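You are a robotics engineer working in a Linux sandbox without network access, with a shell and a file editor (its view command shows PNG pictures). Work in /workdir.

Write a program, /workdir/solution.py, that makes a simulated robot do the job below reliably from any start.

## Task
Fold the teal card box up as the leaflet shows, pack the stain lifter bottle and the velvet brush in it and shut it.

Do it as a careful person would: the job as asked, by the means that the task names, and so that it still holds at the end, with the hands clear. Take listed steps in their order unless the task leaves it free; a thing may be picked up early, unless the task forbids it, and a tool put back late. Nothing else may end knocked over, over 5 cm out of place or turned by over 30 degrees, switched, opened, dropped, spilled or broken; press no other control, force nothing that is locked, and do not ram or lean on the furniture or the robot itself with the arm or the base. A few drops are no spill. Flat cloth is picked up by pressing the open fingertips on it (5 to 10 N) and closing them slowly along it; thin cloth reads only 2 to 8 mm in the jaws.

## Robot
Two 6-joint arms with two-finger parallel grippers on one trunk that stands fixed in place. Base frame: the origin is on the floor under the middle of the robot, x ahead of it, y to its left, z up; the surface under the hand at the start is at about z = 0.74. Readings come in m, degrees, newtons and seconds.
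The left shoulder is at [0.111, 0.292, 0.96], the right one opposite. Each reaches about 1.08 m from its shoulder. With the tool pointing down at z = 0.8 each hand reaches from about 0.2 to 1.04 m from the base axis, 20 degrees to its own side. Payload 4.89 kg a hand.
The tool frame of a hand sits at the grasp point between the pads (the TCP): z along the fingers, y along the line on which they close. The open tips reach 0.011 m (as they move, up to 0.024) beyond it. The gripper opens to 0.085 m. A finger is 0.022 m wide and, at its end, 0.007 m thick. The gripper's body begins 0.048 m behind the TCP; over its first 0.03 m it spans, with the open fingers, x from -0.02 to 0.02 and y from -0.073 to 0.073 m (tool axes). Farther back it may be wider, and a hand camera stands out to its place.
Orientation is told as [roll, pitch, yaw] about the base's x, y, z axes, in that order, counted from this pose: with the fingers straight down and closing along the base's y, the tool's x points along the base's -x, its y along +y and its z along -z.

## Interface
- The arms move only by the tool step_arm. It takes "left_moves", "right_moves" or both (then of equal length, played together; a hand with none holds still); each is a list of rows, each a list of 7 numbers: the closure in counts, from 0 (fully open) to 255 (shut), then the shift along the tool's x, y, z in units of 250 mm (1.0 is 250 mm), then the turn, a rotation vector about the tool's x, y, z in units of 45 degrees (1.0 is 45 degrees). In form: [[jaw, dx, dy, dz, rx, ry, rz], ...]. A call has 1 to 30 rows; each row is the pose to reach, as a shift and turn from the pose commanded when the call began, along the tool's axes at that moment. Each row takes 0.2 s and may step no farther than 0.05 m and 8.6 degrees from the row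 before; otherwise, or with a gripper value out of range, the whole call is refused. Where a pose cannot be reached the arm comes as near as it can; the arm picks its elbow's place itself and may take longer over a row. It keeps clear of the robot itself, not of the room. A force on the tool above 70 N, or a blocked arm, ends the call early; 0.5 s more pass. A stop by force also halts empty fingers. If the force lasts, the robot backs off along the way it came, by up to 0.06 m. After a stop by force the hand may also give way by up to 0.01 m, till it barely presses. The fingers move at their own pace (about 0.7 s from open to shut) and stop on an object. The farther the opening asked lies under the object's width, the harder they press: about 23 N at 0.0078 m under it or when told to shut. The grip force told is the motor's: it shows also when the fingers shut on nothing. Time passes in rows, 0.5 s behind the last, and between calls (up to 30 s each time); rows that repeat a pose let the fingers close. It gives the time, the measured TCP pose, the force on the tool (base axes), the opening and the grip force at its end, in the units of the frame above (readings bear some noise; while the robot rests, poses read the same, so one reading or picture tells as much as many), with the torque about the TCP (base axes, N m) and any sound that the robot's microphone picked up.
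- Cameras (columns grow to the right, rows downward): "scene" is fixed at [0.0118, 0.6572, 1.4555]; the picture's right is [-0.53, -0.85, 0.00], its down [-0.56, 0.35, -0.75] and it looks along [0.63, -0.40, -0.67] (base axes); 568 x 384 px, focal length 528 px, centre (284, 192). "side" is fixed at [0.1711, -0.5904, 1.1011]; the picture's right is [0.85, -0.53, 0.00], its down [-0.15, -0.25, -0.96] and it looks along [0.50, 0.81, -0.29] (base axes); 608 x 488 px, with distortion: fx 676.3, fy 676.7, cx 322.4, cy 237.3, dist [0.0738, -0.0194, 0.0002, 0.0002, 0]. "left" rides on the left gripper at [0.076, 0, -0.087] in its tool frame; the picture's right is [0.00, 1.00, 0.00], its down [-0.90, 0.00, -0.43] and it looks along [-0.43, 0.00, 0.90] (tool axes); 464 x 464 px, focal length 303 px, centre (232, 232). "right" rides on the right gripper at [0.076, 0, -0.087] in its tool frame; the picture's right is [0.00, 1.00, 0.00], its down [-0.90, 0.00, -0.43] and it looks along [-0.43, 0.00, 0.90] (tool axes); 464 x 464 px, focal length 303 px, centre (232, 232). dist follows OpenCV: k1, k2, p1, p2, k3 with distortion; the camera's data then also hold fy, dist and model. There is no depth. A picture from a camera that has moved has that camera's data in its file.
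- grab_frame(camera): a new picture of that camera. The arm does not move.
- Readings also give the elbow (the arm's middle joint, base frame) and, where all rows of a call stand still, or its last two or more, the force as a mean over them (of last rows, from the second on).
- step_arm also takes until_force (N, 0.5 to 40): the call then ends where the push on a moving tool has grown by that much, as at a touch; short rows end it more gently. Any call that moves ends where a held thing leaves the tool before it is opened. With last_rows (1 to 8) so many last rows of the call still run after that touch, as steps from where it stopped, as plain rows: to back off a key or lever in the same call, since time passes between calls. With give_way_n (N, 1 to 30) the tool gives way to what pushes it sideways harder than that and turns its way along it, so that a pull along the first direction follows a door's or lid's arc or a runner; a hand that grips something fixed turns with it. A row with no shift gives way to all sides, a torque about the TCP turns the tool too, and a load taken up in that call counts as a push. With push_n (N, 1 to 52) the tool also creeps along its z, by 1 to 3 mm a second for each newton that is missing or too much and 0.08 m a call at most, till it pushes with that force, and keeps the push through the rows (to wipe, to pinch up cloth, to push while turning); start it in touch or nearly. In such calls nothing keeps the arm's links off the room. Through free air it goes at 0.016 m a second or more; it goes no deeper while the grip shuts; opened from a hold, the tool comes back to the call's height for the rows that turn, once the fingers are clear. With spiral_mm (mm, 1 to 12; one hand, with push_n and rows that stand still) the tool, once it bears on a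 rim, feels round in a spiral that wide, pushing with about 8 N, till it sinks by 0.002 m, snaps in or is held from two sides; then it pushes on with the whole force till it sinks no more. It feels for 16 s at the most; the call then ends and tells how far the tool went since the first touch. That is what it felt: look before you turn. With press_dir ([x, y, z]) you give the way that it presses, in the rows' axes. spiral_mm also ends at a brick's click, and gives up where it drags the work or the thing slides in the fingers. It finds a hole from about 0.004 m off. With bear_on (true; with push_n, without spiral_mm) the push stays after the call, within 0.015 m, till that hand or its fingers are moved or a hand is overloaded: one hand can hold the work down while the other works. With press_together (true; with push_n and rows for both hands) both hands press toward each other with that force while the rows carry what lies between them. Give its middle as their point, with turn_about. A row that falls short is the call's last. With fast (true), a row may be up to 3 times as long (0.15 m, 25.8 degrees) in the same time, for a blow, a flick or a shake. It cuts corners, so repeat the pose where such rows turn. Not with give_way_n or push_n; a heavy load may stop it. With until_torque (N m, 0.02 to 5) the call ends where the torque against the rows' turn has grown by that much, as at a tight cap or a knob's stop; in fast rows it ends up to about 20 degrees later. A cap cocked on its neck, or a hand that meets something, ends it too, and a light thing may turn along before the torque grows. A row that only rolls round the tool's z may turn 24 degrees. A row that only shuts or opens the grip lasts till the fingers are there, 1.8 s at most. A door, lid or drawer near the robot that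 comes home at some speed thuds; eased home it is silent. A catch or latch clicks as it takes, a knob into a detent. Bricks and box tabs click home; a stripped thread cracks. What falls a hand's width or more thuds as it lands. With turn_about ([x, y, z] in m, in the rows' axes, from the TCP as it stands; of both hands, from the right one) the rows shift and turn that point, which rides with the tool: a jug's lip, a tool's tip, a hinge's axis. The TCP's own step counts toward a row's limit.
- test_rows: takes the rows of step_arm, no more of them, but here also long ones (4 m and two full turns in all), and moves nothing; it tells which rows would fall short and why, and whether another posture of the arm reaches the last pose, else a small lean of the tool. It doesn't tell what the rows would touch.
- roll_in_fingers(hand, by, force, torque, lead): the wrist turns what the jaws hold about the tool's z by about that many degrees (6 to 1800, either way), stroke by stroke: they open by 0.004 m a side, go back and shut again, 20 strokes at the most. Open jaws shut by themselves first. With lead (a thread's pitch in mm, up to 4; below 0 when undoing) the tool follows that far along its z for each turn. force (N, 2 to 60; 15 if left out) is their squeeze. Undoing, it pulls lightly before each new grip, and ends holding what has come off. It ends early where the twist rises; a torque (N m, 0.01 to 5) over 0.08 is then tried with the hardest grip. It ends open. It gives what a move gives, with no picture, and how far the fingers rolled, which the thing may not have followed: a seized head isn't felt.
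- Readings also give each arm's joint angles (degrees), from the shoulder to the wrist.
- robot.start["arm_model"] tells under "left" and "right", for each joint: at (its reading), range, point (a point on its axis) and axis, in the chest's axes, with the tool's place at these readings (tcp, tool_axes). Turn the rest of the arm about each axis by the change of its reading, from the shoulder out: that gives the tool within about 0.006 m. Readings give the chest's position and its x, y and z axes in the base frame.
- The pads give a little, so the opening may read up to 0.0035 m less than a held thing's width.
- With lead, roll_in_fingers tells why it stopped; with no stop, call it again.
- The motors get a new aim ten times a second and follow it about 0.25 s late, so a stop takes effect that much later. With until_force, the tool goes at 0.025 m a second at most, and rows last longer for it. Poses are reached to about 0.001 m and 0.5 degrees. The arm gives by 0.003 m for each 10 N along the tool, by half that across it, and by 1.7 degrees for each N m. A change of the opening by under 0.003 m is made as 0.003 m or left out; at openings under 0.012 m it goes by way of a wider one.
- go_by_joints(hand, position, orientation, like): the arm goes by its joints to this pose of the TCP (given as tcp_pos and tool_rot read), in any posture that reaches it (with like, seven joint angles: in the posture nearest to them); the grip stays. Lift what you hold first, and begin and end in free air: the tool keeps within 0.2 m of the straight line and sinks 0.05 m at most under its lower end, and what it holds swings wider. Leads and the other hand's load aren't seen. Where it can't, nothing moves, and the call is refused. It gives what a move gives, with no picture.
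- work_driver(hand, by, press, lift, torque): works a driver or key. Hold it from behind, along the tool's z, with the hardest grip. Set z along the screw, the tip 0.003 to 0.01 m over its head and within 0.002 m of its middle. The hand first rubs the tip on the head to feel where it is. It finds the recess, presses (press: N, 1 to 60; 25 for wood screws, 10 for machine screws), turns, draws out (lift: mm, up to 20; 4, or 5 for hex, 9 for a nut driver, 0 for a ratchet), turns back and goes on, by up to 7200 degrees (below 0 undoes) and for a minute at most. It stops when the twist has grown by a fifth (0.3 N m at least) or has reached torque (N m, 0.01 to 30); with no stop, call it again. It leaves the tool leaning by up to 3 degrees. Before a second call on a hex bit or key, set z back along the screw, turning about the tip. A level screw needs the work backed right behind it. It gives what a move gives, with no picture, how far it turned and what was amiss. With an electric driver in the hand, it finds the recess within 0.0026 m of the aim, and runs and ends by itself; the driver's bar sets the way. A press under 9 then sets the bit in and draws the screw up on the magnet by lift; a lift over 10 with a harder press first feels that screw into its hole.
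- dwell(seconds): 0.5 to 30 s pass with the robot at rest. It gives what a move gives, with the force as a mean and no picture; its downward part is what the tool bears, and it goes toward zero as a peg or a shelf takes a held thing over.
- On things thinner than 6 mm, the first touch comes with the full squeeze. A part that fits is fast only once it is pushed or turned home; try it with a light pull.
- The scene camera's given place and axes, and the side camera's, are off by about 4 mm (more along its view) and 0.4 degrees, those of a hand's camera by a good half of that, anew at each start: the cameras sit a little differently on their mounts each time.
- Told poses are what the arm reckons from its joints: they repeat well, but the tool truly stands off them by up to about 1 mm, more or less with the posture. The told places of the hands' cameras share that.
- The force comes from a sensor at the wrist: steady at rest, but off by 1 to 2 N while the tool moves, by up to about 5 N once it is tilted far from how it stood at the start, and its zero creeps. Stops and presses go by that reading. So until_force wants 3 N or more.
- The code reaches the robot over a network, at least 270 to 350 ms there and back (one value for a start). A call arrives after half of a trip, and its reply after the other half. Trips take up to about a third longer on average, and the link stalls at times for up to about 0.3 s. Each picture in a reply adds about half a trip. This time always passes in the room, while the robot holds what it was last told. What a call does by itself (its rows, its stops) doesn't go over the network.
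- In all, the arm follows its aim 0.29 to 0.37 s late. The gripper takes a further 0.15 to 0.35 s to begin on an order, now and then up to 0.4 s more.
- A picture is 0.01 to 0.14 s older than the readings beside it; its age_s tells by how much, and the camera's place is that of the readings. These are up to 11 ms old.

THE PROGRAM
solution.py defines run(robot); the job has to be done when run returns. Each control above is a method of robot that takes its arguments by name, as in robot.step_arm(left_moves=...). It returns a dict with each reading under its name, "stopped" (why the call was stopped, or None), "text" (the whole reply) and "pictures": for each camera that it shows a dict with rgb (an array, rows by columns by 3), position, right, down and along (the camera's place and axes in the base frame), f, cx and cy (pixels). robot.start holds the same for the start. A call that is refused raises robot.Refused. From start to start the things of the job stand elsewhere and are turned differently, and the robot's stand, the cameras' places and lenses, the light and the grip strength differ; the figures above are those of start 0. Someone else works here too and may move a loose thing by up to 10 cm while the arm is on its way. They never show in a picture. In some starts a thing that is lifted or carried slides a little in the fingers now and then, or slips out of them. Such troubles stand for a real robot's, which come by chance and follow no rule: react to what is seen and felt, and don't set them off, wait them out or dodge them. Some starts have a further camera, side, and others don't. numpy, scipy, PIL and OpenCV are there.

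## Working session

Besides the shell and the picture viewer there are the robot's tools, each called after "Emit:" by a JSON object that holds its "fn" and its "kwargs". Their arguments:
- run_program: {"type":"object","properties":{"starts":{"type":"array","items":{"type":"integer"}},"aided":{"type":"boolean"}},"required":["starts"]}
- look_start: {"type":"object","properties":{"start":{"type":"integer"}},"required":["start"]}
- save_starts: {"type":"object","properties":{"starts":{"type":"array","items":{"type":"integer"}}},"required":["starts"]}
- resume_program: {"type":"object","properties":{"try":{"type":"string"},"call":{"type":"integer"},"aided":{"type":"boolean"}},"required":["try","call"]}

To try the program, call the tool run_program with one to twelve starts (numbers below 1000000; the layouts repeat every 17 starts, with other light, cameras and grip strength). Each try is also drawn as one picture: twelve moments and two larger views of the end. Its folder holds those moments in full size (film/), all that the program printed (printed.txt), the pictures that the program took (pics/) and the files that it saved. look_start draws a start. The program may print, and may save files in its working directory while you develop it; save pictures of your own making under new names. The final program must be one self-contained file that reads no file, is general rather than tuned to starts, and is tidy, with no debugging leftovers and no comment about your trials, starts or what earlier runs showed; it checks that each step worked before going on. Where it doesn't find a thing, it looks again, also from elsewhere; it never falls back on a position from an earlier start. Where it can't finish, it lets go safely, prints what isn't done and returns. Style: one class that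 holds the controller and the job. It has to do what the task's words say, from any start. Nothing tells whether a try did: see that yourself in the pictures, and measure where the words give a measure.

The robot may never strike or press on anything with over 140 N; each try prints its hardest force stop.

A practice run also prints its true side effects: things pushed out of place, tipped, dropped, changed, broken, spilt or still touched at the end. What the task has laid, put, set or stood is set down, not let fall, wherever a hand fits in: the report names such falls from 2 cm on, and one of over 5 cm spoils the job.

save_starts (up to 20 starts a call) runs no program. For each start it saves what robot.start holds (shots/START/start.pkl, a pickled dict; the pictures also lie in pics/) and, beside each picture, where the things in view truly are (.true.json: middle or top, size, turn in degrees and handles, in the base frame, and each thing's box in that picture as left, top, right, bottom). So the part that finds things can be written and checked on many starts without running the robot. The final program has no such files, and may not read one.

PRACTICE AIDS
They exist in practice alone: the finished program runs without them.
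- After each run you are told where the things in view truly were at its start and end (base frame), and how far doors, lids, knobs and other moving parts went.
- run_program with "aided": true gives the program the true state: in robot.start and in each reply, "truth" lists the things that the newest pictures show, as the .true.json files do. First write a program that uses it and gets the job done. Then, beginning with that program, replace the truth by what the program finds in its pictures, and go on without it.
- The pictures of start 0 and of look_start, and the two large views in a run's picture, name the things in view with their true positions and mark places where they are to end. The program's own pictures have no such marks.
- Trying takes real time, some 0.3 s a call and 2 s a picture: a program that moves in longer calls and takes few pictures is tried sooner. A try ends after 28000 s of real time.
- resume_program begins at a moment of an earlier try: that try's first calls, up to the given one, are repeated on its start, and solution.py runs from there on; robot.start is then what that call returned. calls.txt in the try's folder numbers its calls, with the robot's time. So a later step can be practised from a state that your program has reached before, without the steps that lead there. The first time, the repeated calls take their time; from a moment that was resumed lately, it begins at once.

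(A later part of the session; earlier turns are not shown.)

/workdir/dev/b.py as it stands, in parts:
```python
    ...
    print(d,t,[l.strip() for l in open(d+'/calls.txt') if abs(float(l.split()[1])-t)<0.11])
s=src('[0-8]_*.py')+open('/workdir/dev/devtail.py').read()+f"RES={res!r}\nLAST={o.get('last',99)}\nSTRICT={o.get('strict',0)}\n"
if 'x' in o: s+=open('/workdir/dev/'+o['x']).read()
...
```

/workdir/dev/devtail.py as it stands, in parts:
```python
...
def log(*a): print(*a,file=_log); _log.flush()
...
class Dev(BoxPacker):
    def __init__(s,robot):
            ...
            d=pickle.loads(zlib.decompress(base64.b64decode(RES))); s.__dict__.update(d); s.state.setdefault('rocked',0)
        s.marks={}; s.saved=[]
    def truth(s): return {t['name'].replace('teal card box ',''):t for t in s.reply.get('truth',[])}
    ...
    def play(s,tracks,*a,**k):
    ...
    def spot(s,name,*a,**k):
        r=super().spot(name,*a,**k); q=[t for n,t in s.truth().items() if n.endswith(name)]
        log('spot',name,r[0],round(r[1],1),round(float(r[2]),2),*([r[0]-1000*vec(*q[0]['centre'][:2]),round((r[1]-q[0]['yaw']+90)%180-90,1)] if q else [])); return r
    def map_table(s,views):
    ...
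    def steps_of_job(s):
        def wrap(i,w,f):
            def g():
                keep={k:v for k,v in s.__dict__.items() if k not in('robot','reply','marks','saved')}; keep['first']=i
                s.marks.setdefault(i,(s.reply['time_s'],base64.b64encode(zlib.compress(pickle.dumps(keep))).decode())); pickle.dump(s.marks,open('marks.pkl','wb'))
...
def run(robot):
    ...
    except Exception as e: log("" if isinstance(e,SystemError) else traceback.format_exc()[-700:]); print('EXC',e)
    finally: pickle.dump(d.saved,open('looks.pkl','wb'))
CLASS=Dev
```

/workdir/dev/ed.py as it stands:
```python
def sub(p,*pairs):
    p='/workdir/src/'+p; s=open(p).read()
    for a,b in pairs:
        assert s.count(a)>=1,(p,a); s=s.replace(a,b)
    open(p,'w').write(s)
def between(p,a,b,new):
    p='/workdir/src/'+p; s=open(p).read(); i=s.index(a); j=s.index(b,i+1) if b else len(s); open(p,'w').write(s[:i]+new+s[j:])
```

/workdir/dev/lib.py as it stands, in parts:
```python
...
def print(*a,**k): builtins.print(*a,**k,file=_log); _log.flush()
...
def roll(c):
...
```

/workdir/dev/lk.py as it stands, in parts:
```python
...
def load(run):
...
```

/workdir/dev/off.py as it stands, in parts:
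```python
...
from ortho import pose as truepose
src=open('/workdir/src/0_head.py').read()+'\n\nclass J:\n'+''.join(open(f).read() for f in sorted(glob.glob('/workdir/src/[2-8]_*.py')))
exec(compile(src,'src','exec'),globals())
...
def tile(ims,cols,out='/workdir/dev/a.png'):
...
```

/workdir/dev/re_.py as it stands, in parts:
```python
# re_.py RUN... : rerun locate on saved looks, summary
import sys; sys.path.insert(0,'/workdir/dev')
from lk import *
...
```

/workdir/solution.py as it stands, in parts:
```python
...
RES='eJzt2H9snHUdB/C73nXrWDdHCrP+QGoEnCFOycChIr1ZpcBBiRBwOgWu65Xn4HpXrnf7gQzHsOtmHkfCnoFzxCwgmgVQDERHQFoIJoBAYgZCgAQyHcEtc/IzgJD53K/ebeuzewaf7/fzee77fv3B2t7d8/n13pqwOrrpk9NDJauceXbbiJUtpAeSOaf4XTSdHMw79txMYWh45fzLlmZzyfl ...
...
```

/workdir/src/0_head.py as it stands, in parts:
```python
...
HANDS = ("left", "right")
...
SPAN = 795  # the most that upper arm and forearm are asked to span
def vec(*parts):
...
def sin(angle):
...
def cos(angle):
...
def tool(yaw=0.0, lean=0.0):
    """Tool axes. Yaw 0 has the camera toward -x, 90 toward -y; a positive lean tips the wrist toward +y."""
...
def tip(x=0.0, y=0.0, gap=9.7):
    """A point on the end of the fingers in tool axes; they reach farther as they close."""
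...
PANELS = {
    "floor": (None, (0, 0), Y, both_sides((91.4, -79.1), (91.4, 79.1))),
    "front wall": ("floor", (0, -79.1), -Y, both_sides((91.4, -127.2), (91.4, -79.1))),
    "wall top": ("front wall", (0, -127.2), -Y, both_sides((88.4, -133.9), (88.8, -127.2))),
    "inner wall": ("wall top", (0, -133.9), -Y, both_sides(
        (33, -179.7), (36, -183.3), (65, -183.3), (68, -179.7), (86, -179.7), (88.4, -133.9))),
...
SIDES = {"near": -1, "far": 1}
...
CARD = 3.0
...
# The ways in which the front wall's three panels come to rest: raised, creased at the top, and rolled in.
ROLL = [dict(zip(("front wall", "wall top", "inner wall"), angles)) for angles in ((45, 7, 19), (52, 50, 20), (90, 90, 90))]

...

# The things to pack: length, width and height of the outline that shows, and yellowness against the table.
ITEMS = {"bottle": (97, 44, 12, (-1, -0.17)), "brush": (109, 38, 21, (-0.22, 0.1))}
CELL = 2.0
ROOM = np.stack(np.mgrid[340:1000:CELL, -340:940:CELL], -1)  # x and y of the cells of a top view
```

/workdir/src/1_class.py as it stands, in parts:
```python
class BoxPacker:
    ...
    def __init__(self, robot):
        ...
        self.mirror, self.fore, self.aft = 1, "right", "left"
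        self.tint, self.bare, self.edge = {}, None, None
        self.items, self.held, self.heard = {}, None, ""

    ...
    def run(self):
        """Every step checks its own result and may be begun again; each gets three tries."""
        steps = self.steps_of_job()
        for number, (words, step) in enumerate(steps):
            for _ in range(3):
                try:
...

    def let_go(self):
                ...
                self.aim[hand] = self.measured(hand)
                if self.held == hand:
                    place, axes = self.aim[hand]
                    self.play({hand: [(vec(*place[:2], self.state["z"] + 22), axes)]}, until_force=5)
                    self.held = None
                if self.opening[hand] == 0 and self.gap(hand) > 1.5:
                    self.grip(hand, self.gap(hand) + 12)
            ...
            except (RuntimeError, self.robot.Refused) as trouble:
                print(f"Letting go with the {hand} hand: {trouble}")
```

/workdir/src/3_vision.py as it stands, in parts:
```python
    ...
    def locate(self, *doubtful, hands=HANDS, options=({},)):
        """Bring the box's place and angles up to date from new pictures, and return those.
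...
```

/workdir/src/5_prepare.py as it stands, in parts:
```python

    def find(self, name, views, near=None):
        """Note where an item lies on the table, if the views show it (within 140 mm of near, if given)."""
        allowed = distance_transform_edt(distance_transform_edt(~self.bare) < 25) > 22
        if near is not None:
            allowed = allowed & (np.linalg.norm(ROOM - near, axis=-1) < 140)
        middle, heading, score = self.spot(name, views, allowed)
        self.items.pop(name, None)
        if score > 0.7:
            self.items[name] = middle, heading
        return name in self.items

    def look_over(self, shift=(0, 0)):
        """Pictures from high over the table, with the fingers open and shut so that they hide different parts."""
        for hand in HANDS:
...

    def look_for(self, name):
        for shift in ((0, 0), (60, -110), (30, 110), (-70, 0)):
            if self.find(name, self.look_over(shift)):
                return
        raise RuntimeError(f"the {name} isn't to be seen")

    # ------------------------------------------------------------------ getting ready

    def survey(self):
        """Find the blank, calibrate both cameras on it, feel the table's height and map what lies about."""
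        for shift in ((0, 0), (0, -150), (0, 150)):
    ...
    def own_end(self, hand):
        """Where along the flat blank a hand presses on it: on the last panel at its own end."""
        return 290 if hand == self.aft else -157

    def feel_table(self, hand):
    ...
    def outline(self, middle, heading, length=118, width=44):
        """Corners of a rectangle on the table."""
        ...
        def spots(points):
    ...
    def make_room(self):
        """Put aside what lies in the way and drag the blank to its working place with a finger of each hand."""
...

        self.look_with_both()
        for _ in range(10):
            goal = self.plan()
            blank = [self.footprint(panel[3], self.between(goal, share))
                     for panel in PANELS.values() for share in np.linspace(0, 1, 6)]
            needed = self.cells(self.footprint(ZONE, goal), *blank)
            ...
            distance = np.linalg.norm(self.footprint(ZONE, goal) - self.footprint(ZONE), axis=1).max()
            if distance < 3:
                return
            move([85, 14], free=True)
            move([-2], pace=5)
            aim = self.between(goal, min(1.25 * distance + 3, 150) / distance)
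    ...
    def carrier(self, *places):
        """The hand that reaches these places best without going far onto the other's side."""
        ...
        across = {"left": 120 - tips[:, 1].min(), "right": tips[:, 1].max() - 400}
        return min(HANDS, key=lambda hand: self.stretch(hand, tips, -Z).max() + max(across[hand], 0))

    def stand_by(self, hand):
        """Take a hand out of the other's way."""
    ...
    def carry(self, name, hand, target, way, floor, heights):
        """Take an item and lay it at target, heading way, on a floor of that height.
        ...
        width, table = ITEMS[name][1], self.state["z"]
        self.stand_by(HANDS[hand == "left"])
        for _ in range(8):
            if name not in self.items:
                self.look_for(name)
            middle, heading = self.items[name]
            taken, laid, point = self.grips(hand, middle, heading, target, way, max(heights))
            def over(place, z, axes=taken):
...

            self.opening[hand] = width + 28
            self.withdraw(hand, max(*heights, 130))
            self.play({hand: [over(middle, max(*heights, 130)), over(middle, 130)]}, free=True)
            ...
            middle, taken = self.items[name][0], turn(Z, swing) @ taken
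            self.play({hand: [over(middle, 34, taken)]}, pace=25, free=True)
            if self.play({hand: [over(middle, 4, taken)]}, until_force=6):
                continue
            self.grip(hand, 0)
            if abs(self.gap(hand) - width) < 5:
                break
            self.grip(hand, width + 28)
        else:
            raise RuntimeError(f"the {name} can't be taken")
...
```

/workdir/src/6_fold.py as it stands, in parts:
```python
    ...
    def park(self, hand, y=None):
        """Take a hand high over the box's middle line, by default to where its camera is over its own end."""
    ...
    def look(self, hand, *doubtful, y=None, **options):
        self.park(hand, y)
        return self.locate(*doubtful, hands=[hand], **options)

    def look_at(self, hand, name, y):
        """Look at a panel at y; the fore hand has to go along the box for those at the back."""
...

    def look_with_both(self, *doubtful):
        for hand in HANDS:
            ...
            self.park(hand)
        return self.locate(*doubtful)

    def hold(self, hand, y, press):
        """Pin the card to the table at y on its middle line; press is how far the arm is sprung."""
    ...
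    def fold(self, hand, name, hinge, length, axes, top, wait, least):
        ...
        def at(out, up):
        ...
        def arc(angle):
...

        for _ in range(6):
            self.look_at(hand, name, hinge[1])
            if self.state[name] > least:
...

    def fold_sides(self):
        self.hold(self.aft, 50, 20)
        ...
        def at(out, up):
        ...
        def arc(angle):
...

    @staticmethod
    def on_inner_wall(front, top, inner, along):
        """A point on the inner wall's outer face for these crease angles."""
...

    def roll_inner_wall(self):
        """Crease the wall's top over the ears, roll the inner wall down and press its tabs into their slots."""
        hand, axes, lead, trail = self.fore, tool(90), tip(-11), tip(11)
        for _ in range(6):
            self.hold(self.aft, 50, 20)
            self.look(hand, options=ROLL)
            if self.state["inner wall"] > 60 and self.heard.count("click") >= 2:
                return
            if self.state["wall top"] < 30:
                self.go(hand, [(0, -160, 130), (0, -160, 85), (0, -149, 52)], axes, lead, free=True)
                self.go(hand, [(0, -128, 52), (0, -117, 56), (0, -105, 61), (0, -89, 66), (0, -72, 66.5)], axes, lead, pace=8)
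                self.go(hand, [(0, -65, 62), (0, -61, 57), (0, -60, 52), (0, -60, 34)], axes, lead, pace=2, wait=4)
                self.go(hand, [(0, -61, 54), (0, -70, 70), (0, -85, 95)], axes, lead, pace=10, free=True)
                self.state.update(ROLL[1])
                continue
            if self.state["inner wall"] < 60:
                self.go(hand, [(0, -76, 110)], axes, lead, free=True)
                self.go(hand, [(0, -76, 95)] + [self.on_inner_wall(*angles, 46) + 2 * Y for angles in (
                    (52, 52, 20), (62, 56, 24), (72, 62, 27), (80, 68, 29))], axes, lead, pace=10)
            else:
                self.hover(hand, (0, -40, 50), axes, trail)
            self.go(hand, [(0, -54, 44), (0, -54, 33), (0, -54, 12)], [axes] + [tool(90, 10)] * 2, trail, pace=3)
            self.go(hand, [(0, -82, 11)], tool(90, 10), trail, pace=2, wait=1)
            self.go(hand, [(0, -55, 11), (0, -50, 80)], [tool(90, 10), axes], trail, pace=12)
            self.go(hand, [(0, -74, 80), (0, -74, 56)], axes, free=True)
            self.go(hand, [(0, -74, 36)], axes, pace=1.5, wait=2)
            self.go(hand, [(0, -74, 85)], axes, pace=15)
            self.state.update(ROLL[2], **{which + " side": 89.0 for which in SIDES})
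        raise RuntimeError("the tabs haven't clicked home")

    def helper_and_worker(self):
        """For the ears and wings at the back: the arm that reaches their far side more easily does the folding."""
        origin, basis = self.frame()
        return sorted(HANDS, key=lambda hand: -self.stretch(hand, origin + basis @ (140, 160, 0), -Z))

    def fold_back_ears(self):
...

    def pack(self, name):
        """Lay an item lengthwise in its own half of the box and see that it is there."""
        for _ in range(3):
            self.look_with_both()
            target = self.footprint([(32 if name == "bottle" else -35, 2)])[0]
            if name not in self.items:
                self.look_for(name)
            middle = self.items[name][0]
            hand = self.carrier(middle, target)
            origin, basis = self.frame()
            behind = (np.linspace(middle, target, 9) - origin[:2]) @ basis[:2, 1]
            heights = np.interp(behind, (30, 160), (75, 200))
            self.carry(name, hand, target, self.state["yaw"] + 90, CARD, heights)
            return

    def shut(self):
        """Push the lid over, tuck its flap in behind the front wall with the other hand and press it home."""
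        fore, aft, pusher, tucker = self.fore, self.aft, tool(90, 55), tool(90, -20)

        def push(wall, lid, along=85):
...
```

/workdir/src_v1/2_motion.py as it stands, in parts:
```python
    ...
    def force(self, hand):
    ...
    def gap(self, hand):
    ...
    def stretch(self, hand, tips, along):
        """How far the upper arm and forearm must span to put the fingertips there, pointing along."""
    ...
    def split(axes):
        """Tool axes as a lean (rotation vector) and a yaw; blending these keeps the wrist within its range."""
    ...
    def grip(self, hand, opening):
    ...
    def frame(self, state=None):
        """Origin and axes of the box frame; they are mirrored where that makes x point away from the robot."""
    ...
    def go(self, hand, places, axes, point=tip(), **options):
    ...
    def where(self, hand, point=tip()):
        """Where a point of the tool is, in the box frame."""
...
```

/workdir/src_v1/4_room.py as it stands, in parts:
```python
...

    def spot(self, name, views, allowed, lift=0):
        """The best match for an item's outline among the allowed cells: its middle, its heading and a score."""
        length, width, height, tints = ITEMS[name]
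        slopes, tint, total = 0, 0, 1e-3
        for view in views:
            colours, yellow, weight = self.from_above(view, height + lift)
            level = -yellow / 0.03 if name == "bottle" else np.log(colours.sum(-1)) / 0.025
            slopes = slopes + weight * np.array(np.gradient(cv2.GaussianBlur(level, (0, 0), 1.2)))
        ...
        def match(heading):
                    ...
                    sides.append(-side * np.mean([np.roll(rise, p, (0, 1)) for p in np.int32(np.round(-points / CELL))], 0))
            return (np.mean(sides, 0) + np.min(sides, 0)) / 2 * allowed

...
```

```bash
cd /workdir && cat > /tmp/e.py <<'EOF'
import sys; sys.path.insert(0,'/workdir/dev')
from ed import *
between('6_fold.py','''        for _ in range(6):
            self.look_at(hand, name, hinge[1])''','    def fold_sides','''        broken = False
        for attempt in range(9):
            self.look_at(hand, name, hinge[1])
            if self.state[name] > least:
                return
            self.hover(hand, at(length + 7, 8), axes, corner)
            if broken or self.state[name] > 50 or attempt % 4 == 3:
                self.go(hand, [at(length + 4, 2)] + [arc(a) for a in np.linspace(20, top, 14)], axes, corner, wait=wait)
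                self.go(hand, [arc(a) for a in np.linspace(top, 50, 6)[1:]] + [at(length * cos(50) + 5, 65)], axes, corner)
                broken, self.state[name] = False, 0.6 * top - 7
                self.state.update({ear: -12.0 for ear, panel in PANELS.items() if panel[0] == name})
            else:
                self.go(hand, [at(length + 7, -0.5), at(arm, -0.5)]
                        + [at(arm * cos(a), arm * sin(a) - 0.5) for a in np.linspace(0, 50, 8)[1:]], axes, corner, pace=5.5)
                broken = np.linalg.norm(self.force(hand)) > 5
                self.go(hand, [at(length + 7, arm * sin(50))], axes, corner, pace=15)
                self.state[name] = 15.0 if broken else 2.0
        raise RuntimeError(f"the {name} doesn't stay up")

''')
between('6_fold.py','''    @staticmethod
    def on_inner_wall''','    def helper_and_worker','''    def roll_inner_wall(self):
        """One hand holds the front wall up, the other rolls the inner wall down; then the tabs are pressed home."""
        fore, aft, pusher, roller = self.fore, self.aft, tool(90, -25), tool(-90, 35)

        def move(hand, *points, **options):
            self.go(hand, [(0, y, z) for y, z in points], pusher if hand == fore else roller, tip(-11), **options)

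        for _ in range(4):
            self.hold(aft, 50, 20)
            self.look(fore, options=ROLL)
            if self.state["wall top"] < 30:
                raising = (-149, 52), (-128, 52), (-117, 56), (-105, 61), (-89, 66), (-74, 67), (-70, 62)
            else:
                raising = (-149, 36), (-112, 34), (-95, 40), (-82, 44), (-79, 52), (-73, 56)
            move(fore, (-160, 130), (-160, 85), raising[0], free=True)
            move(fore, *raising[1:-1], pace=8)
            move(fore, raising[-1], (-68, 56), (-68, 49), pace=2)
            self.go(aft, [(0, 50, 30)], tool(0, 35), tip(0, 7), pace=10)
            move(aft, (30, 105), (-48, 105), free=True)
            move(aft, (-46, 80), (-43, 65), (-41, 52), (-42, 40), (-48, 28), (-55, 19), (-58, 15), (-58, 4), pace=3, wait=1)
            move(fore, (-72, 62), (-92, 58), (-88, 28), (-80, 28), pace=8)
            move(aft, (-58, 17.5), (-90, 17.5), pace=3, wait=1)
            move(aft, (-50, 20), (0, 90), pace=15)
            move(fore, (-90, 28), (-90, 70), pace=10)
            self.park(aft)
            self.go(fore, [(0, -74, 56)], tool(90), free=True)
            self.go(fore, [(0, -74, 36)], tool(90), pace=1.5, wait=1)
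            self.go(fore, [(0, -74, 90)], tool(90), pace=10)
            self.state.update(ROLL[2], **{which + " side": 89.0 for which in SIDES})
            self.look_with_both(options=ROLL)
            if self.state["inner wall"] > 60 and self.heard.count("click") >= 2:
                return
        raise RuntimeError("the tabs haven't clicked home")

''')
sub('6_fold.py',('''    def look_with_both(self, *doubtful):''','''    def look_with_both(self, *doubtful, **options):'''),
 ('''        return self.locate(*doubtful)
''','''        return self.locate(*doubtful, **options)
'''))
sub('0_head.py',('(52, 50, 20)','(53, 55, 35)'))
EOF
python3 /tmp/e.py && python3 - <<'EOF'
import cv2,numpy as np
ims=[cv2.imread(f'/workdir/runs/044_start2/pics/{n}.png') for n in ('337_left','340_left','341_right')]
cv2.imwrite('/workdir/dev/a.png',np.hstack(ims))
EOF
```

```text
(no output)
```

View /workdir/dev/a.png

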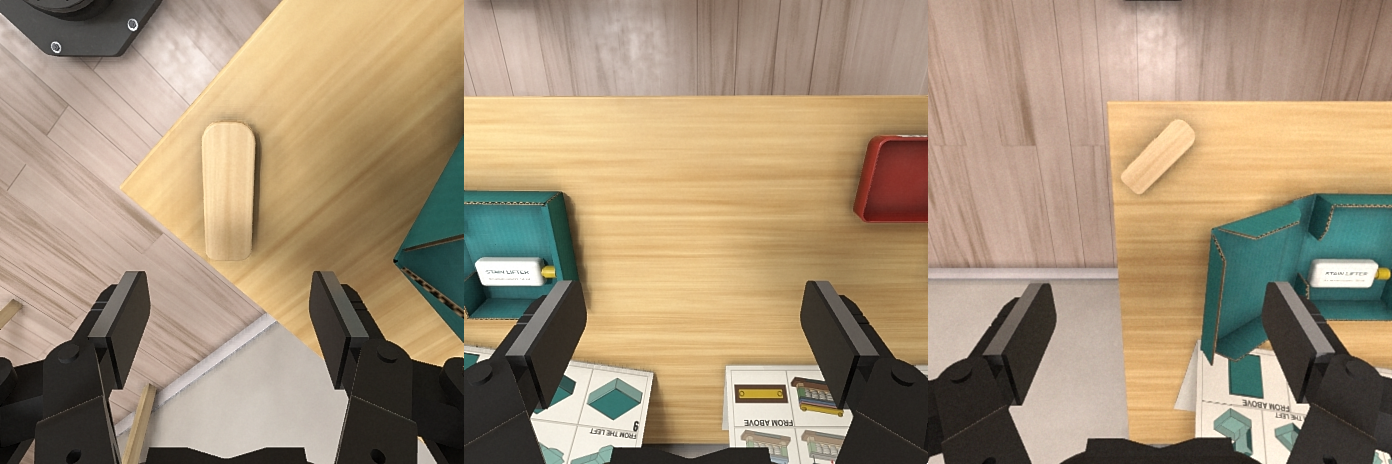

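```bash
cd /workdir && cat > /tmp/e.py <<'EOF'
import sys; sys.path.insert(0,'/workdir/dev')
from ed import *
sub('4_room.py',
('''    def spot(self, name, views, allowed, lift=0):
        """The best match for an item's outline among the allowed cells: its middle, its heading and a score."""
''','''    def spot(self, name, views, allowed, strict):
        """The best match for an item's outline among the allowed cells: its middle, its heading and a score.

        strict (0 to 1) is the share of the score that goes by the faintest of the four sides.
        """
'''),
('''self.from_above(view, height + lift)
''','''self.from_above(view, height)
            yellow = np.where(colours[..., 1] > 1.3 * colours[..., 0], 0.15, yellow)
'''),
('''return (np.mean(sides, 0) + np.min(sides, 0)) / 2 * allowed''','''return ((1 - strict) * np.mean(sides, 0) + strict * np.min(sides, 0)) * allowed'''))
between('5_prepare.py','    def find(','    def look_over','''    def find(self, name, views, near=None):
        """Note where an item lies, if the views show it; near is where it is expected, if it is."""
        anywhere = distance_transform_edt(distance_transform_edt(~self.bare) < 25) > 22
        searches = [] if near is None else [(np.linalg.norm(ROOM - near, axis=-1) < 24, 0, 0.66)]
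        self.items.pop(name, None)
        for allowed, strict, least in [(anywhere, 0.5, 0.7)] + searches:
            middle, heading, score = self.spot(name, views, allowed, strict)
            if score > least:
                self.items[name] = middle, heading
                return True
        return False

''')
sub('5_prepare.py',
('''        return min(HANDS, key=lambda hand: self.stretch(hand, tips, -Z).max() + max(across[hand], 0))''',
 '''        return min(HANDS, key=lambda hand: 3 * max(self.stretch(hand, tips, -Z).max() - SPAN + 30, 0) + across[hand])'''),
('''        self.stand_by(HANDS[hand == "left"])
        for _ in range(8):
            if name not in self.items:
                self.look_for(name)
''','''        spare = 28
        for _ in range(8):
            if name not in self.items:
                self.look_for(name)
            self.stand_by(HANDS[hand == "left"])
'''),
('''            self.opening[hand] = width + 28
''','''            self.opening[hand] = width + spare
'''),
('''over(middle, 34, taken)]}, pace=25, free=True)
            if self.play({hand: [over(middle, 4, taken)]}, until_force=6):
                continue
''','''over(middle, 58, taken)]}, pace=25, free=True)
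            if self.play({hand: [over(middle, 4, taken)]}, until_force=6):
                spare = 12
                continue
'''),
('''            self.grip(hand, width + 28)
''','''            self.grip(hand, width + spare)
'''))
between('6_fold.py','    def pack(','    def shut(','''    def pack(self, name):
        """Lay an item lengthwise in its own half of the box and see that it is there."""
        slot, nearest = (32, -2) if name == "bottle" else (-35, -95)
        for _ in range(4):
            views = self.look_with_both()
            (origin, basis), target = self.frame(), self.footprint([(slot, 2)])[0]
            if name not in self.items and not self.find(name, views, target):
                self.look_for(name)
            middle, heading = self.items[name]
            corners = (self.outline(middle, heading, 105, 36) - origin[:2]) @ basis[:2, :2]
            if (corners > (nearest, -79)).all() and (corners < (95, 83)).all():
                del self.items[name]
                return
            behind = (np.linspace(middle, target, 9) - origin[:2]) @ basis[:2, 1]
            heights = np.interp(behind, (30, 160), (75, 200))
            self.carry(name, self.carrier(middle, target), target, self.state["yaw"] + 90, CARD, heights)
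        raise RuntimeError(f"the {name} doesn't come to lie in the box")

''')
sub('6_fold.py',
('''        self.park(hand, y)
        return self.locate(*doubtful, hands=[hand], **options)
''','''        """Look with one hand while the other holds the box."""
        origin = self.frame()[0]
        self.park(hand, y)
        self.locate(*doubtful, hands=[hand], **options)
        if np.linalg.norm(self.frame()[0] - origin) > 25:
            raise RuntimeError("the box has moved")
'''),
('''        self.look_with_both()
        radius = y - 79.1
''','''        self.look_with_both()
        if np.linalg.norm(self.frame()[0] - self.workplace) > 45 and self.state["back wall"] < 20:
            self.make_room()
        radius = y - 79.1
'''))
sub('5_prepare.py',
('''            if distance < 3:
                return
''','''            if distance < 3:
                self.workplace = self.frame()[0]
                return
'''),
('''        """Where along the flat blank a hand presses on it: on the last panel at its own end."""
        return 290 if hand == self.aft else -157
''','''        """Where along the blank a hand presses on it: on the last flat panel at its own end."""
        return 290 if hand == self.aft else -157 if self.state["inner wall"] < 8 else -10
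'''))
sub('1_class.py',
('''self.tint, self.bare, self.edge = {}, None, None''','''self.tint, self.bare, self.edge, self.workplace = {}, None, None, None'''),
('each gets three tries','each gets four tries'),('for _ in range(3):','for _ in range(4):'),
('''                if self.held == hand:
                    place, axes = self.aim[hand]
                    self.play({hand: [(vec(*place[:2], self.state["z"] + 22), axes)]}, until_force=5)
                    self.held = None
''','''                self.grip(hand, self.opening[hand])
                if self.held == hand and self.gap(hand) > 15:
                    place, axes = self.aim[hand]
                    self.play({hand: [(vec(*place[:2], self.state["z"] + 22), axes)]}, until_force=5)
'''),
('''                print(f"Letting go with the {hand} hand: {trouble}")
''','''                print(f"Letting go with the {hand} hand: {trouble}")
        self.held = None
'''))
s=open('/workdir/dev/devtail.py').read()
s=s.replace('''        log('spot',name''','''        s.spots.append(dict(name=name,views=[{**v,'rgb':v['rgb'].astype('u1'),'clear':v['clear'].astype('u1'),'teal':0,'label':0} for v in a[0]],allowed=a[1],strict=a[2],state=dict(s.state),tint=dict(s.tint),true=q,r=r,mirror=s.mirror))
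        log('spot',name''').replace("s.marks={}; s.saved=[]","s.marks={}; s.saved=[]; s.spots=[]\n        if s.workplace is None and RES: s.workplace=s.frame()[0]").replace("'marks','saved')","'marks','saved','spots')").replace("finally: pickle.dump(d.saved,open('looks.pkl','wb'))","finally: pickle.dump(d.saved,open('looks.pkl','wb')); pickle.dump(d.spots,open('spots.pkl','wb'))")
open('/workdir/dev/devtail.py','w').write(s)
EOF
python3 /tmp/e.py && cat > dev/t7.py <<'EOF'
import sys; sys.path.insert(0,'/workdir/dev')
from lk import *
import base64,zlib
for run,idx in (('044_start2',[43]),('043',[14,15]),('044_start3',[41,42]),('044_start13',[-3,-4,-5])):
    d=sorted(glob.glob(f'/workdir/runs/{run}*'))[0]
    M=pickle.load(open(d+'/marks.pkl','rb')); k=pickle.loads(zlib.decompress(base64.b64decode(M[max(M)][1])))
    L=load(run)
    for i in idx:
        c=J(); c.__dict__.update(k); c.state=L[i]['after']
        o,b=c.frame()
        for n in ITEMS:
            anyw=distance_transform_edt(distance_transform_edt(~c.bare) < 25) > 22
            t=time.time(); m,h,sc=c.spot(n,L[i]['views'],anyw,.5)
            print(run,i,len(L[i]['views']),n,(m-o[:2])@b[:2,:2],round((h-c.state['yaw'])%180,1),round(sc,2),round(time.time()-t,1))
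EOF
python3 dev/t7.py; df -h /workdir | tail -1; du -sh runs
```

```text
044_start2 43 2 bottle [31.45  5.24] 89.2 0.99 0.8
044_start2 43 2 brush [-143.02  295.37] 138.4 0.9 0.7
043 14 2 bottle [31.5   3.02] 90.1 0.98 0.9
043 14 2 brush [  76.9  -114.81] 0.9 0.7 0.8
043 15 2 bottle [31.76  3.01] 89.8 0.98 0.8
043 15 2 brush [-36.5    3.05] 89.5 1.0 0.8
044_start3 41 2 bottle [33.32  2.79] 89.5 0.99 0.7
044_start3 41 2 brush [  70.04 -116.03] 177.5 0.66 0.7
044_start3 42 2 bottle [33.27  2.54] 89.7 0.98 0.7
044_start3 42 2 brush [-36.14   1.74] 89.7 1.0 0.7
044_start13 -3 2 bottle [32.53  6.62] 90.4 0.99 0.9
044_start13 -3 2 brush [-35.28   3.54] 90.4 1.0 0.8
044_start13 -4 2 bottle [32.3   6.72] 90.5 0.99 0.8
044_start13 -4 2 brush [200.11  80.96] 88.1 0.68 0.8
044_start13 -5 2 bottle [196.15  -8.91] 81.4 0.39 0.8
044_start13 -5 2 brush [  81.92 -114.51] 2.3 0.63 0.8
/dev/vda        252G  3.4G   78G   5% /
1.9G	runs
```

```bash
cd /workdir && ls runs/*/survey.pkl | wc -l; ls runs/*/survey.pkl | tr '\n' ' '; cat > dev/t8.py <<'EOF'
import sys; sys.path.insert(0,'/workdir/dev')
import off
from lk import *
import base64,zlib
o=dict(a.split('=') for a in sys.argv[1:])
s2=src.replace('/ 0.025','/ '+o.get('k','0.025'))
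exec(compile(s2,'src','exec'),globals())
best={}
for p in sorted(glob.glob('/workdir/runs/*/survey.pkl')): best[p.split('start')[1].split('/')[0]]=p
for st,p in sorted(best.items(),key=lambda a:int(a[0])):
    V,state,mirror,T=pickle.load(open(p,'rb'))
    for v in V: v['rgb']=v['rgb'].astype('f4')
    c=J(); c.state=state; c.mirror=mirror; c.state.setdefault('rocked',0); c.map_table(V)
    anyw=distance_transform_edt(distance_transform_edt(~c.bare) < 25) > 22
    out=[]
    for n in ('brush',):
        m,h,sc=c.spot(n,V,anyw,.5); m2,h2,sc2=c.spot(n,V,anyw&(np.linalg.norm(ROOM-m,axis=-1)>60),.5)
        m3,h3,sc3=c.spot(n,V[:4],anyw,.5)
        out+=[n,round(sc,2),'high only',round(sc3,2),round(np.linalg.norm(m3-m)),'false',round(sc2,2)]
    print(st,*out)
for run,idx in (('044_start2',[43]),('043',[14,15]),('044_start3',[41]),('044_start13',[-4,-5])):
    d=sorted(glob.glob(f'/workdir/runs/{run}*'))[0]
    M=pickle.load(open(d+'/marks.pkl','rb')); k=pickle.loads(zlib.decompress(base64.b64decode(M[max(M)][1])))
    L=load(run)
    for i in idx:
        c=J(); c.__dict__.update(k); c.state=L[i]['after']
        o,b=c.frame()
        anyw=distance_transform_edt(distance_transform_edt(~c.bare) < 25) > 22
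        m,h,sc=c.spot('brush',L[i]['views'],anyw,.5)
        print(run,i,(m-o[:2])@b[:2,:2],round(sc,2))
EOF
(python3 dev/t8.py k=0.025 > /tmp/a1 &) ; python3 dev/t8.py k=0.06 > /tmp/a2; sleep 5; paste /tmp/a1 /tmp/a2
```

```text
18
runs/037_start4/survey.pkl runs/038_start4/survey.pkl runs/040_start0/survey.pkl runs/040_start1/survey.pkl runs/040_start11/survey.pkl runs/040_start13/survey.pkl runs/040_start15/survey.pkl runs/040_start2/survey.pkl runs/040_start5/survey.pkl runs/040_start8/survey.pkl runs/044_start0/survey.pkl runs/044_start1/survey.pkl runs/044_start13/survey.pkl runs/044_start15/survey.pkl runs/044_start2/survey.pkl runs/044_start3/survey.pkl runs/044_start5/survey.pkl runs/044_start8/survey.pkl 0 brush 0.91 high only 0.92 1 false 0.84	0 brush 0.67 high only 0.67 379 false 0.64
1 brush 0.99 high only 0.95 1 false 0.61	1 brush 0.85 high only 0.72 1 false 0.47
2 brush 0.95 high only 0.83 1 false 0.6	2 brush 0.75 high only 0.57 1 false 0.45
3 brush 0.99 high only 0.92 1 false 0.7	3 brush 0.88 high only 0.66 1 false 0.55
4 brush 0.71 high only 0.71 0 false 0.66	4 brush 0.56 high only 0.55 0 false 0.47
5 brush 0.98 high only 0.98 0 false 0.67	5 brush 0.78 high only 0.77 0 false 0.49
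8 brush 0.98 high only 0.97 1 false 0.85	8 brush 0.81 high only 0.75 0 false 0.71
11 brush 0.99 high only 0.98 0 false 0.64	11 brush 0.86 high only 0.82 0 false 0.5
13 brush 0.99 high only 0.99 0 false 0.55	13 brush 0.8 high only 0.82 0 false 0.41
15 brush 1.0 high only 0.99 1 false 0.6	15 brush 0.91 high only 0.85 0 false 0.41
044_start2 43 [-143.02  295.37] 0.9	044_start2 43 [-143.81  294.82] 0.68
043 14 [  76.9  -114.81] 0.7	043 14 [220.05 154.57] 0.56
043 15 [-36.5    3.05] 1.0	043 15 [-36.09   2.9 ] 1.0
044_start3 41 [  70.04 -116.03] 0.66	044_start3 41 [-183.45  308.17] 0.4
044_start13 -4 [200.11  80.96] 0.68	044_start13 -4 [199.76  80.55] 0.52
044_start13 -5 [  81.92 -114.51] 0.63	044_start13 -5 [-132.09   76.45] 0.5
```

```bash
cd /workdir && cat > dev/t9.py <<'EOF'
import sys; sys.path.insert(0,'/workdir/dev')
from lk import *
best={}
for p in sorted(glob.glob('/workdir/runs/*/survey.pkl')): best[p.split('start')[1].split('/')[0]]=p
ims=[]
for st in sys.argv[1:]:
    V,state,mirror,T=pickle.load(open(best[st],'rb'))
    for v in V: v['rgb']=v['rgb'].astype('f4')
    c=J(); c.state=state; c.mirror=mirror; c.state.setdefault('rocked',0); c.map_table(V)
    anyw=distance_transform_edt(distance_transform_edt(~c.bare) < 25) > 22
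    n='brush'
    m,h,sc=c.spot(n,V,anyw,.5); m2,h2,sc2=c.spot(n,V,anyw&(np.linalg.norm(ROOM-m,axis=-1)>60),.5)
    A=[c.from_above(v,21) for v in V]; W=sum(a[2] for a in A)+1e-3
    im=(sum(a[0]*a[2][...,None] for a in A)/W[...,None]).clip(0,255).astype('u1')[:,:,::-1].copy()
    ye=np.clip(128+600*sum(a[1]*a[2] for a in A)/W,0,255).astype('u1'); ye=np.dstack([ye]*3)
    for mm,hh,col in((m,h,(0,255,0)),(m2,h2,(0,0,255))):
        cv2.polylines(im,[np.int32((c.outline(mm,hh,135,64)-ROOM[0,0])/CELL)[:,::-1].copy()],True,col,1)
    ims+=[im,ye]
tile(ims,2)
EOF
python3 dev/t9.py 4 0 8
```

```text
(no output)
```

View /workdir/dev/a.png

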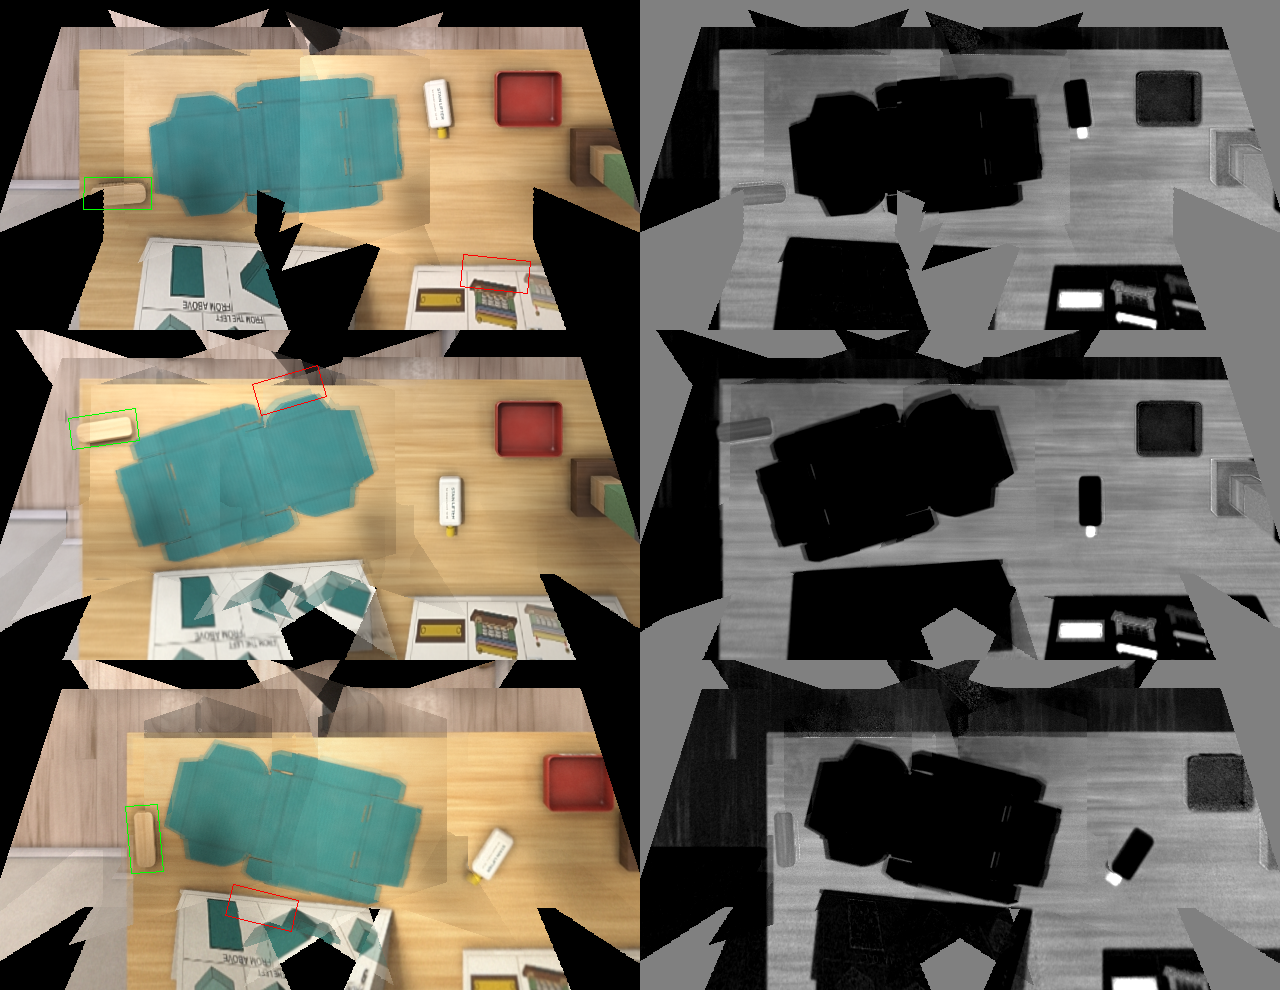

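```bash
cd /workdir && cat > /tmp/e.py <<'EOF'
import sys; sys.path.insert(0,'/workdir/dev')
from ed import *
between('4_room.py','        slopes, tint, total = 0, 0, 1e-3','        rough = max(','''        slopes, tint, alike, total = 0, 0, 0, 1e-3
        for view in views:
            colours, yellow, weight = self.from_above(view, height)
            yellow = np.where(colours[..., 1] > 1.3 * colours[..., 0], 0.15, yellow)
            level = -yellow / 0.03 if name == "bottle" else np.log(colours.sum(-1)) / 0.025
            slopes = slopes + weight * np.array(np.gradient(cv2.GaussianBlur(level, (0, 0), 1.2)))
            alike = alike + weight * (yellow > tints[0]) * (yellow < tints[1])
            tint, total = tint + weight * yellow, total + weight
        slopes, tint, alike = np.float32(slopes / total), tint / total, cv2.blur(np.float32(alike / total), (11, 11))

        def mean_along(image, middle, way, span, count):
            points = middle + np.linspace(-span, span, count)[:, None] / 2 * way
            return np.mean([np.roll(image, shift, (0, 1)) for shift in np.int32(np.round(-points / CELL))], 0)

        def match(heading):
            along, across = vec(cos(heading), sin(heading)), vec(-sin(heading), cos(heading))
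            sides = []
            for normal, depth, way, span in ((along, length, across, width - 22), (across, width, along, length - 26)):
                rise = np.tanh(np.tensordot(np.float32(normal), slopes, 1))
                sides += [-side * mean_along(rise, side * normal * depth / 2, way, span, span // 7 + 1) for side in (-1, 1)]
            body = np.minimum(mean_along(alike, 0, along, length - 40, 4) / 0.9, 1)
            return ((1 - strict) * np.mean(sides, 0) + strict * np.min(sides, 0)) * body * allowed

''')
EOF
python3 /tmp/e.py; sed -i "s/for n in ('brush',):/for n in (o.get('n','brush'),):/; s/c.spot('brush',L/c.spot(o_n,L/; s/^best={}/best={}; o_n=o.get('n','brush')/" dev/t8.py; (python3 dev/t8.py > /tmp/a1 &) ; python3 dev/t8.py n=bottle > /tmp/a2; sleep 5; paste /tmp/a1 /tmp/a2
```

```text
0 brush 0.91 high only 0.92 1 false 0.84	0 bottle 0.94 high only 0.94 0 false 0.38
1 brush 0.99 high only 0.95 1 false 0.61	1 bottle 0.97 high only 0.97 0 false 0.36
2 brush 0.95 high only 0.83 1 false 0.6	2 bottle 0.88 high only 0.88 0 false 0.33
3 brush 0.99 high only 0.92 1 false 0.7	3 bottle 0.72 high only 0.85 2 false 0.39
4 brush 0.68 high only 0.68 0 false 0.62	4 bottle 0.97 high only 0.97 0 false 0.4
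5 brush 0.98 high only 0.98 0 false 0.67	5 bottle 0.98 high only 0.98 0 false 0.35
8 brush 0.98 high only 0.97 1 false 0.73	8 bottle 0.92 high only 0.92 0 false 0.36
11 brush 0.99 high only 0.98 0 false 0.62	11 bottle 0.95 high only 0.95 1 false 0.44
13 brush 0.99 high only 0.99 0 false 0.55	13 bottle 0.76 high only 0.83 0 false 0.38
15 brush 1.0 high only 0.99 1 false 0.6	15 bottle 0.97 high only 0.97 1 false 0.39
044_start2 43 [-143.02  295.37] 0.9	044_start2 43 [31.45  5.24] 0.99
043 14 [  76.9  -114.81] 0.7	043 14 [31.5   3.02] 0.98
043 15 [-36.5    3.05] 1.0	043 15 [31.76  3.01] 0.98
044_start3 41 [  70.04 -116.03] 0.66	044_start3 41 [33.32  2.79] 0.99
044_start13 -4 [ -17.3 -114.5] 0.64	044_start13 -4 [32.3   6.72] 0.99
044_start13 -5 [  81.92 -114.51] 0.63	044_start13 -5 [196.15  -8.91] 0.39
```

```bash
cd /workdir && cat > dev/t10.py <<'EOF'
import sys; sys.path.insert(0,'/workdir/dev')
from lk import *
import base64,zlib
best={}
for p in sorted(glob.glob('/workdir/runs/*/survey.pkl')): best[p.split('start')[1].split('/')[0]]=p
def info(c,V,m,h):
    cell=c.cells(c.outline(m,h,85,20)); out=[]
    A=[c.from_above(v,21) for v in V]; W=sum(a[2] for a in A)+1e-3
    ye=sum(a[1]*a[2] for a in A)/W; col=sum(a[0]*a[2][...,None] for a in A)/W[...,None]
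    return f'y {np.median(ye[cell]):.3f} sd {ye[cell].std():.3f} g/r {np.median(col[cell][:,1]/col[cell][:,0]):.3f} {np.median(col[cell],0).round()}'
for st,p in sorted(best.items(),key=lambda a:int(a[0])):
    V,state,mirror,T=pickle.load(open(p,'rb'))
    for v in V: v['rgb']=v['rgb'].astype('f4')
    c=J(); c.state=state; c.mirror=mirror; c.state.setdefault('rocked',0); c.map_table(V)
    anyw=distance_transform_edt(distance_transform_edt(~c.bare) < 25) > 22
    n='brush'
    m,h,sc=c.spot(n,V,anyw,.5); m2,h2,sc2=c.spot(n,V,anyw&(np.linalg.norm(ROOM-m,axis=-1)>60),.5)
    print(st,round(sc,2),info(c,V,m,h),'|',round(sc2,2),info(c,V,m2,h2),np.round(list(c.tint.values()),2))
for run,idx in (('044_start2',[43]),('043',[14,15]),('044_start3',[41,42]),('044_start13',[-3,-4,-5])):
    d=sorted(glob.glob(f'/workdir/runs/{run}*'))[0]
    M=pickle.load(open(d+'/marks.pkl','rb')); k=pickle.loads(zlib.decompress(base64.b64decode(M[max(M)][1])))
    L=load(run)
    for i in idx:
        c=J(); c.__dict__.update(k); c.state=L[i]['after']
        o,b=c.frame()
        anyw=distance_transform_edt(distance_transform_edt(~c.bare) < 25) > 22
        m,h,sc=c.spot('brush',L[i]['views'],anyw,.5)
        print(run,i,(m-o[:2])@b[:2,:2],round(sc,2),info(c,L[i]['views'],m,h))
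EOF
python3 dev/t10.py
```

```text
0 0.91 y -0.084 sd 0.013 g/r 0.918 [256. 236. 187.] | 0.84 y -0.042 sd 0.039 g/r 0.880 [241. 211. 159.] [0.29 0.29]
1 0.99 y -0.075 sd 0.014 g/r 0.840 [242. 201. 150.] | 0.61 y 0.031 sd 0.029 g/r 0.798 [192. 152.  99.] [0.32 0.33]
2 0.95 y -0.026 sd 0.016 g/r 0.807 [220. 178. 129.] | 0.6 y 0.006 sd 0.012 g/r 0.807 [239. 192. 134.] [0.29 0.3 ]
3 0.99 y -0.096 sd 0.009 g/r 0.841 [243. 205. 156.] | 0.7 y 0.033 sd 0.039 g/r 0.769 [169. 130.  86.] [0.3  0.33]
4 0.68 y -0.021 sd 0.016 g/r nan [189. 159. 121.] | 0.62 y 0.045 sd 0.025 g/r 0.804 [164. 131.  91.] [0.28 0.26]
5 0.98 y -0.070 sd 0.010 g/r 0.832 [221. 185. 142.] | 0.67 y -0.072 sd 0.013 g/r 0.846 [236. 199. 154.] [0.29 0.3 ]
8 0.98 y -0.009 sd 0.013 g/r 0.809 [202. 162. 115.] | 0.73 y -0.213 sd 0.009 g/r 0.959 [213. 204. 185.] [0.31 0.3 ]
11 0.99 y -0.043 sd 0.012 g/r 0.849 [192. 164. 127.] | 0.62 y 0.032 sd 0.056 g/r 0.861 [142. 122.  90.] [0.22 0.26]
13 0.99 y -0.052 sd 0.017 g/r 0.822 [252. 207. 157.] | 0.55 y -0.002 sd 0.015 g/r 0.808 [240. 194. 137.] [0.3 0.3]
15 1.0 y -0.038 sd 0.013 g/r 0.833 [154. 128.  94.] | 0.6 y -0.002 sd 0.009 g/r 0.805 [211. 170. 118.] [0.31 0.31]
044_start2 43 [-143.02  295.37] 0.9 y -0.107 sd 0.009 g/r 0.861 [252. 217. 176.]
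043 14 [  76.9  -114.81] 0.7 y 0.029 sd 0.008 g/r 0.811 [169. 138.  96.]
043 15 [-36.5    3.05] 1.0 y -0.086 sd 0.007 g/r 0.855 [245. 209. 169.]
044_start3 41 [  70.04 -116.03] 0.66 y 0.007 sd 0.010 g/r 0.799 [227. 181. 125.]
044_start3 42 [-36.14   1.74] 1.0 y -0.074 sd 0.012 g/r 0.836 [255. 213. 164.]
044_start13 -3 [-35.28   3.54] 1.0 y -0.110 sd 0.011 g/r 0.964 [259. 249. 201.]
044_start13 -4 [ -17.3 -114.5] 0.64 y -0.005 sd 0.017 g/r 0.823 [254. 208. 146.]
044_start13 -5 [  81.92 -114.51] 0.63 y 0.025 sd 0.011 g/r 0.814 [216. 177. 119.]/workdir/dev/t10.py:10: RuntimeWarning: invalid value encountered in divide
  return f'y {np.median(ye[cell]):.3f} sd {ye[cell].std():.3f} g/r {np.median(col[cell][:,1]/col[cell][:,0]):.3f} {np.median(col[cell],0).round()}'
```

```bash
cd /workdir && cat > /tmp/e.py <<'EOF'
import sys; sys.path.insert(0,'/workdir/dev')
from ed import *
between('5_prepare.py','    def find(','    def look_over','''    def find(self, name, views, near=None, leeway=0):
        """Note where an item lies, if the views show it; a fainter match will do near where it is expected."""
        searches = [(distance_transform_edt(distance_transform_edt(~self.bare) < 25) > 22, 0.5, ITEMS[name][4] - leeway)]
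        if near is not None:
            searches.append((np.linalg.norm(ROOM - near, axis=-1) < 24, 0, 0.66))
        self.items.pop(name, None)
        for allowed, strict, least in searches:
            middle, heading, score = self.spot(name, views, allowed, strict)
            if score > least:
                self.items[name] = middle, heading
                return True
        return False

''')
between('5_prepare.py','    def look_for(','    # -------','''    def look_for(self, name):
        """Search the table for an item, gathering pictures from more and more places."""
        views = []
        for shift, leeway in (((0, 0), 0), ((60, -110), 0.03), ((30, 110), 0.08), ((-70, 0), 0.15)):
            views += self.look_over(shift)
            if self.find(name, views, leeway=leeway):
                return
        raise RuntimeError(f"the {name} isn't to be seen")

''')
sub('4_room.py',('length, width, height, tints = ITEMS[name]','length, width, height, tints, _ = ITEMS[name]'))
sub('0_head.py',('''# The things to pack: length, width and height of the outline that shows, and yellowness against the table.
ITEMS = {"bottle": (97, 44, 12, (-1, -0.17)), "brush": (109, 38, 21, (-0.22, 0.1))}''',
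'''# The things to pack: length, width and height of the outline that shows, yellowness against the table,
# and the score from which a match is believed.
ITEMS = {"bottle": (97, 44, 12, (-1, -0.17), 0.65), "brush": (109, 38, 21, (-0.17, 0.1), 0.86)}'''))
EOF
python3 /tmp/e.py; dev/b.py
```

```text
(no output)
```

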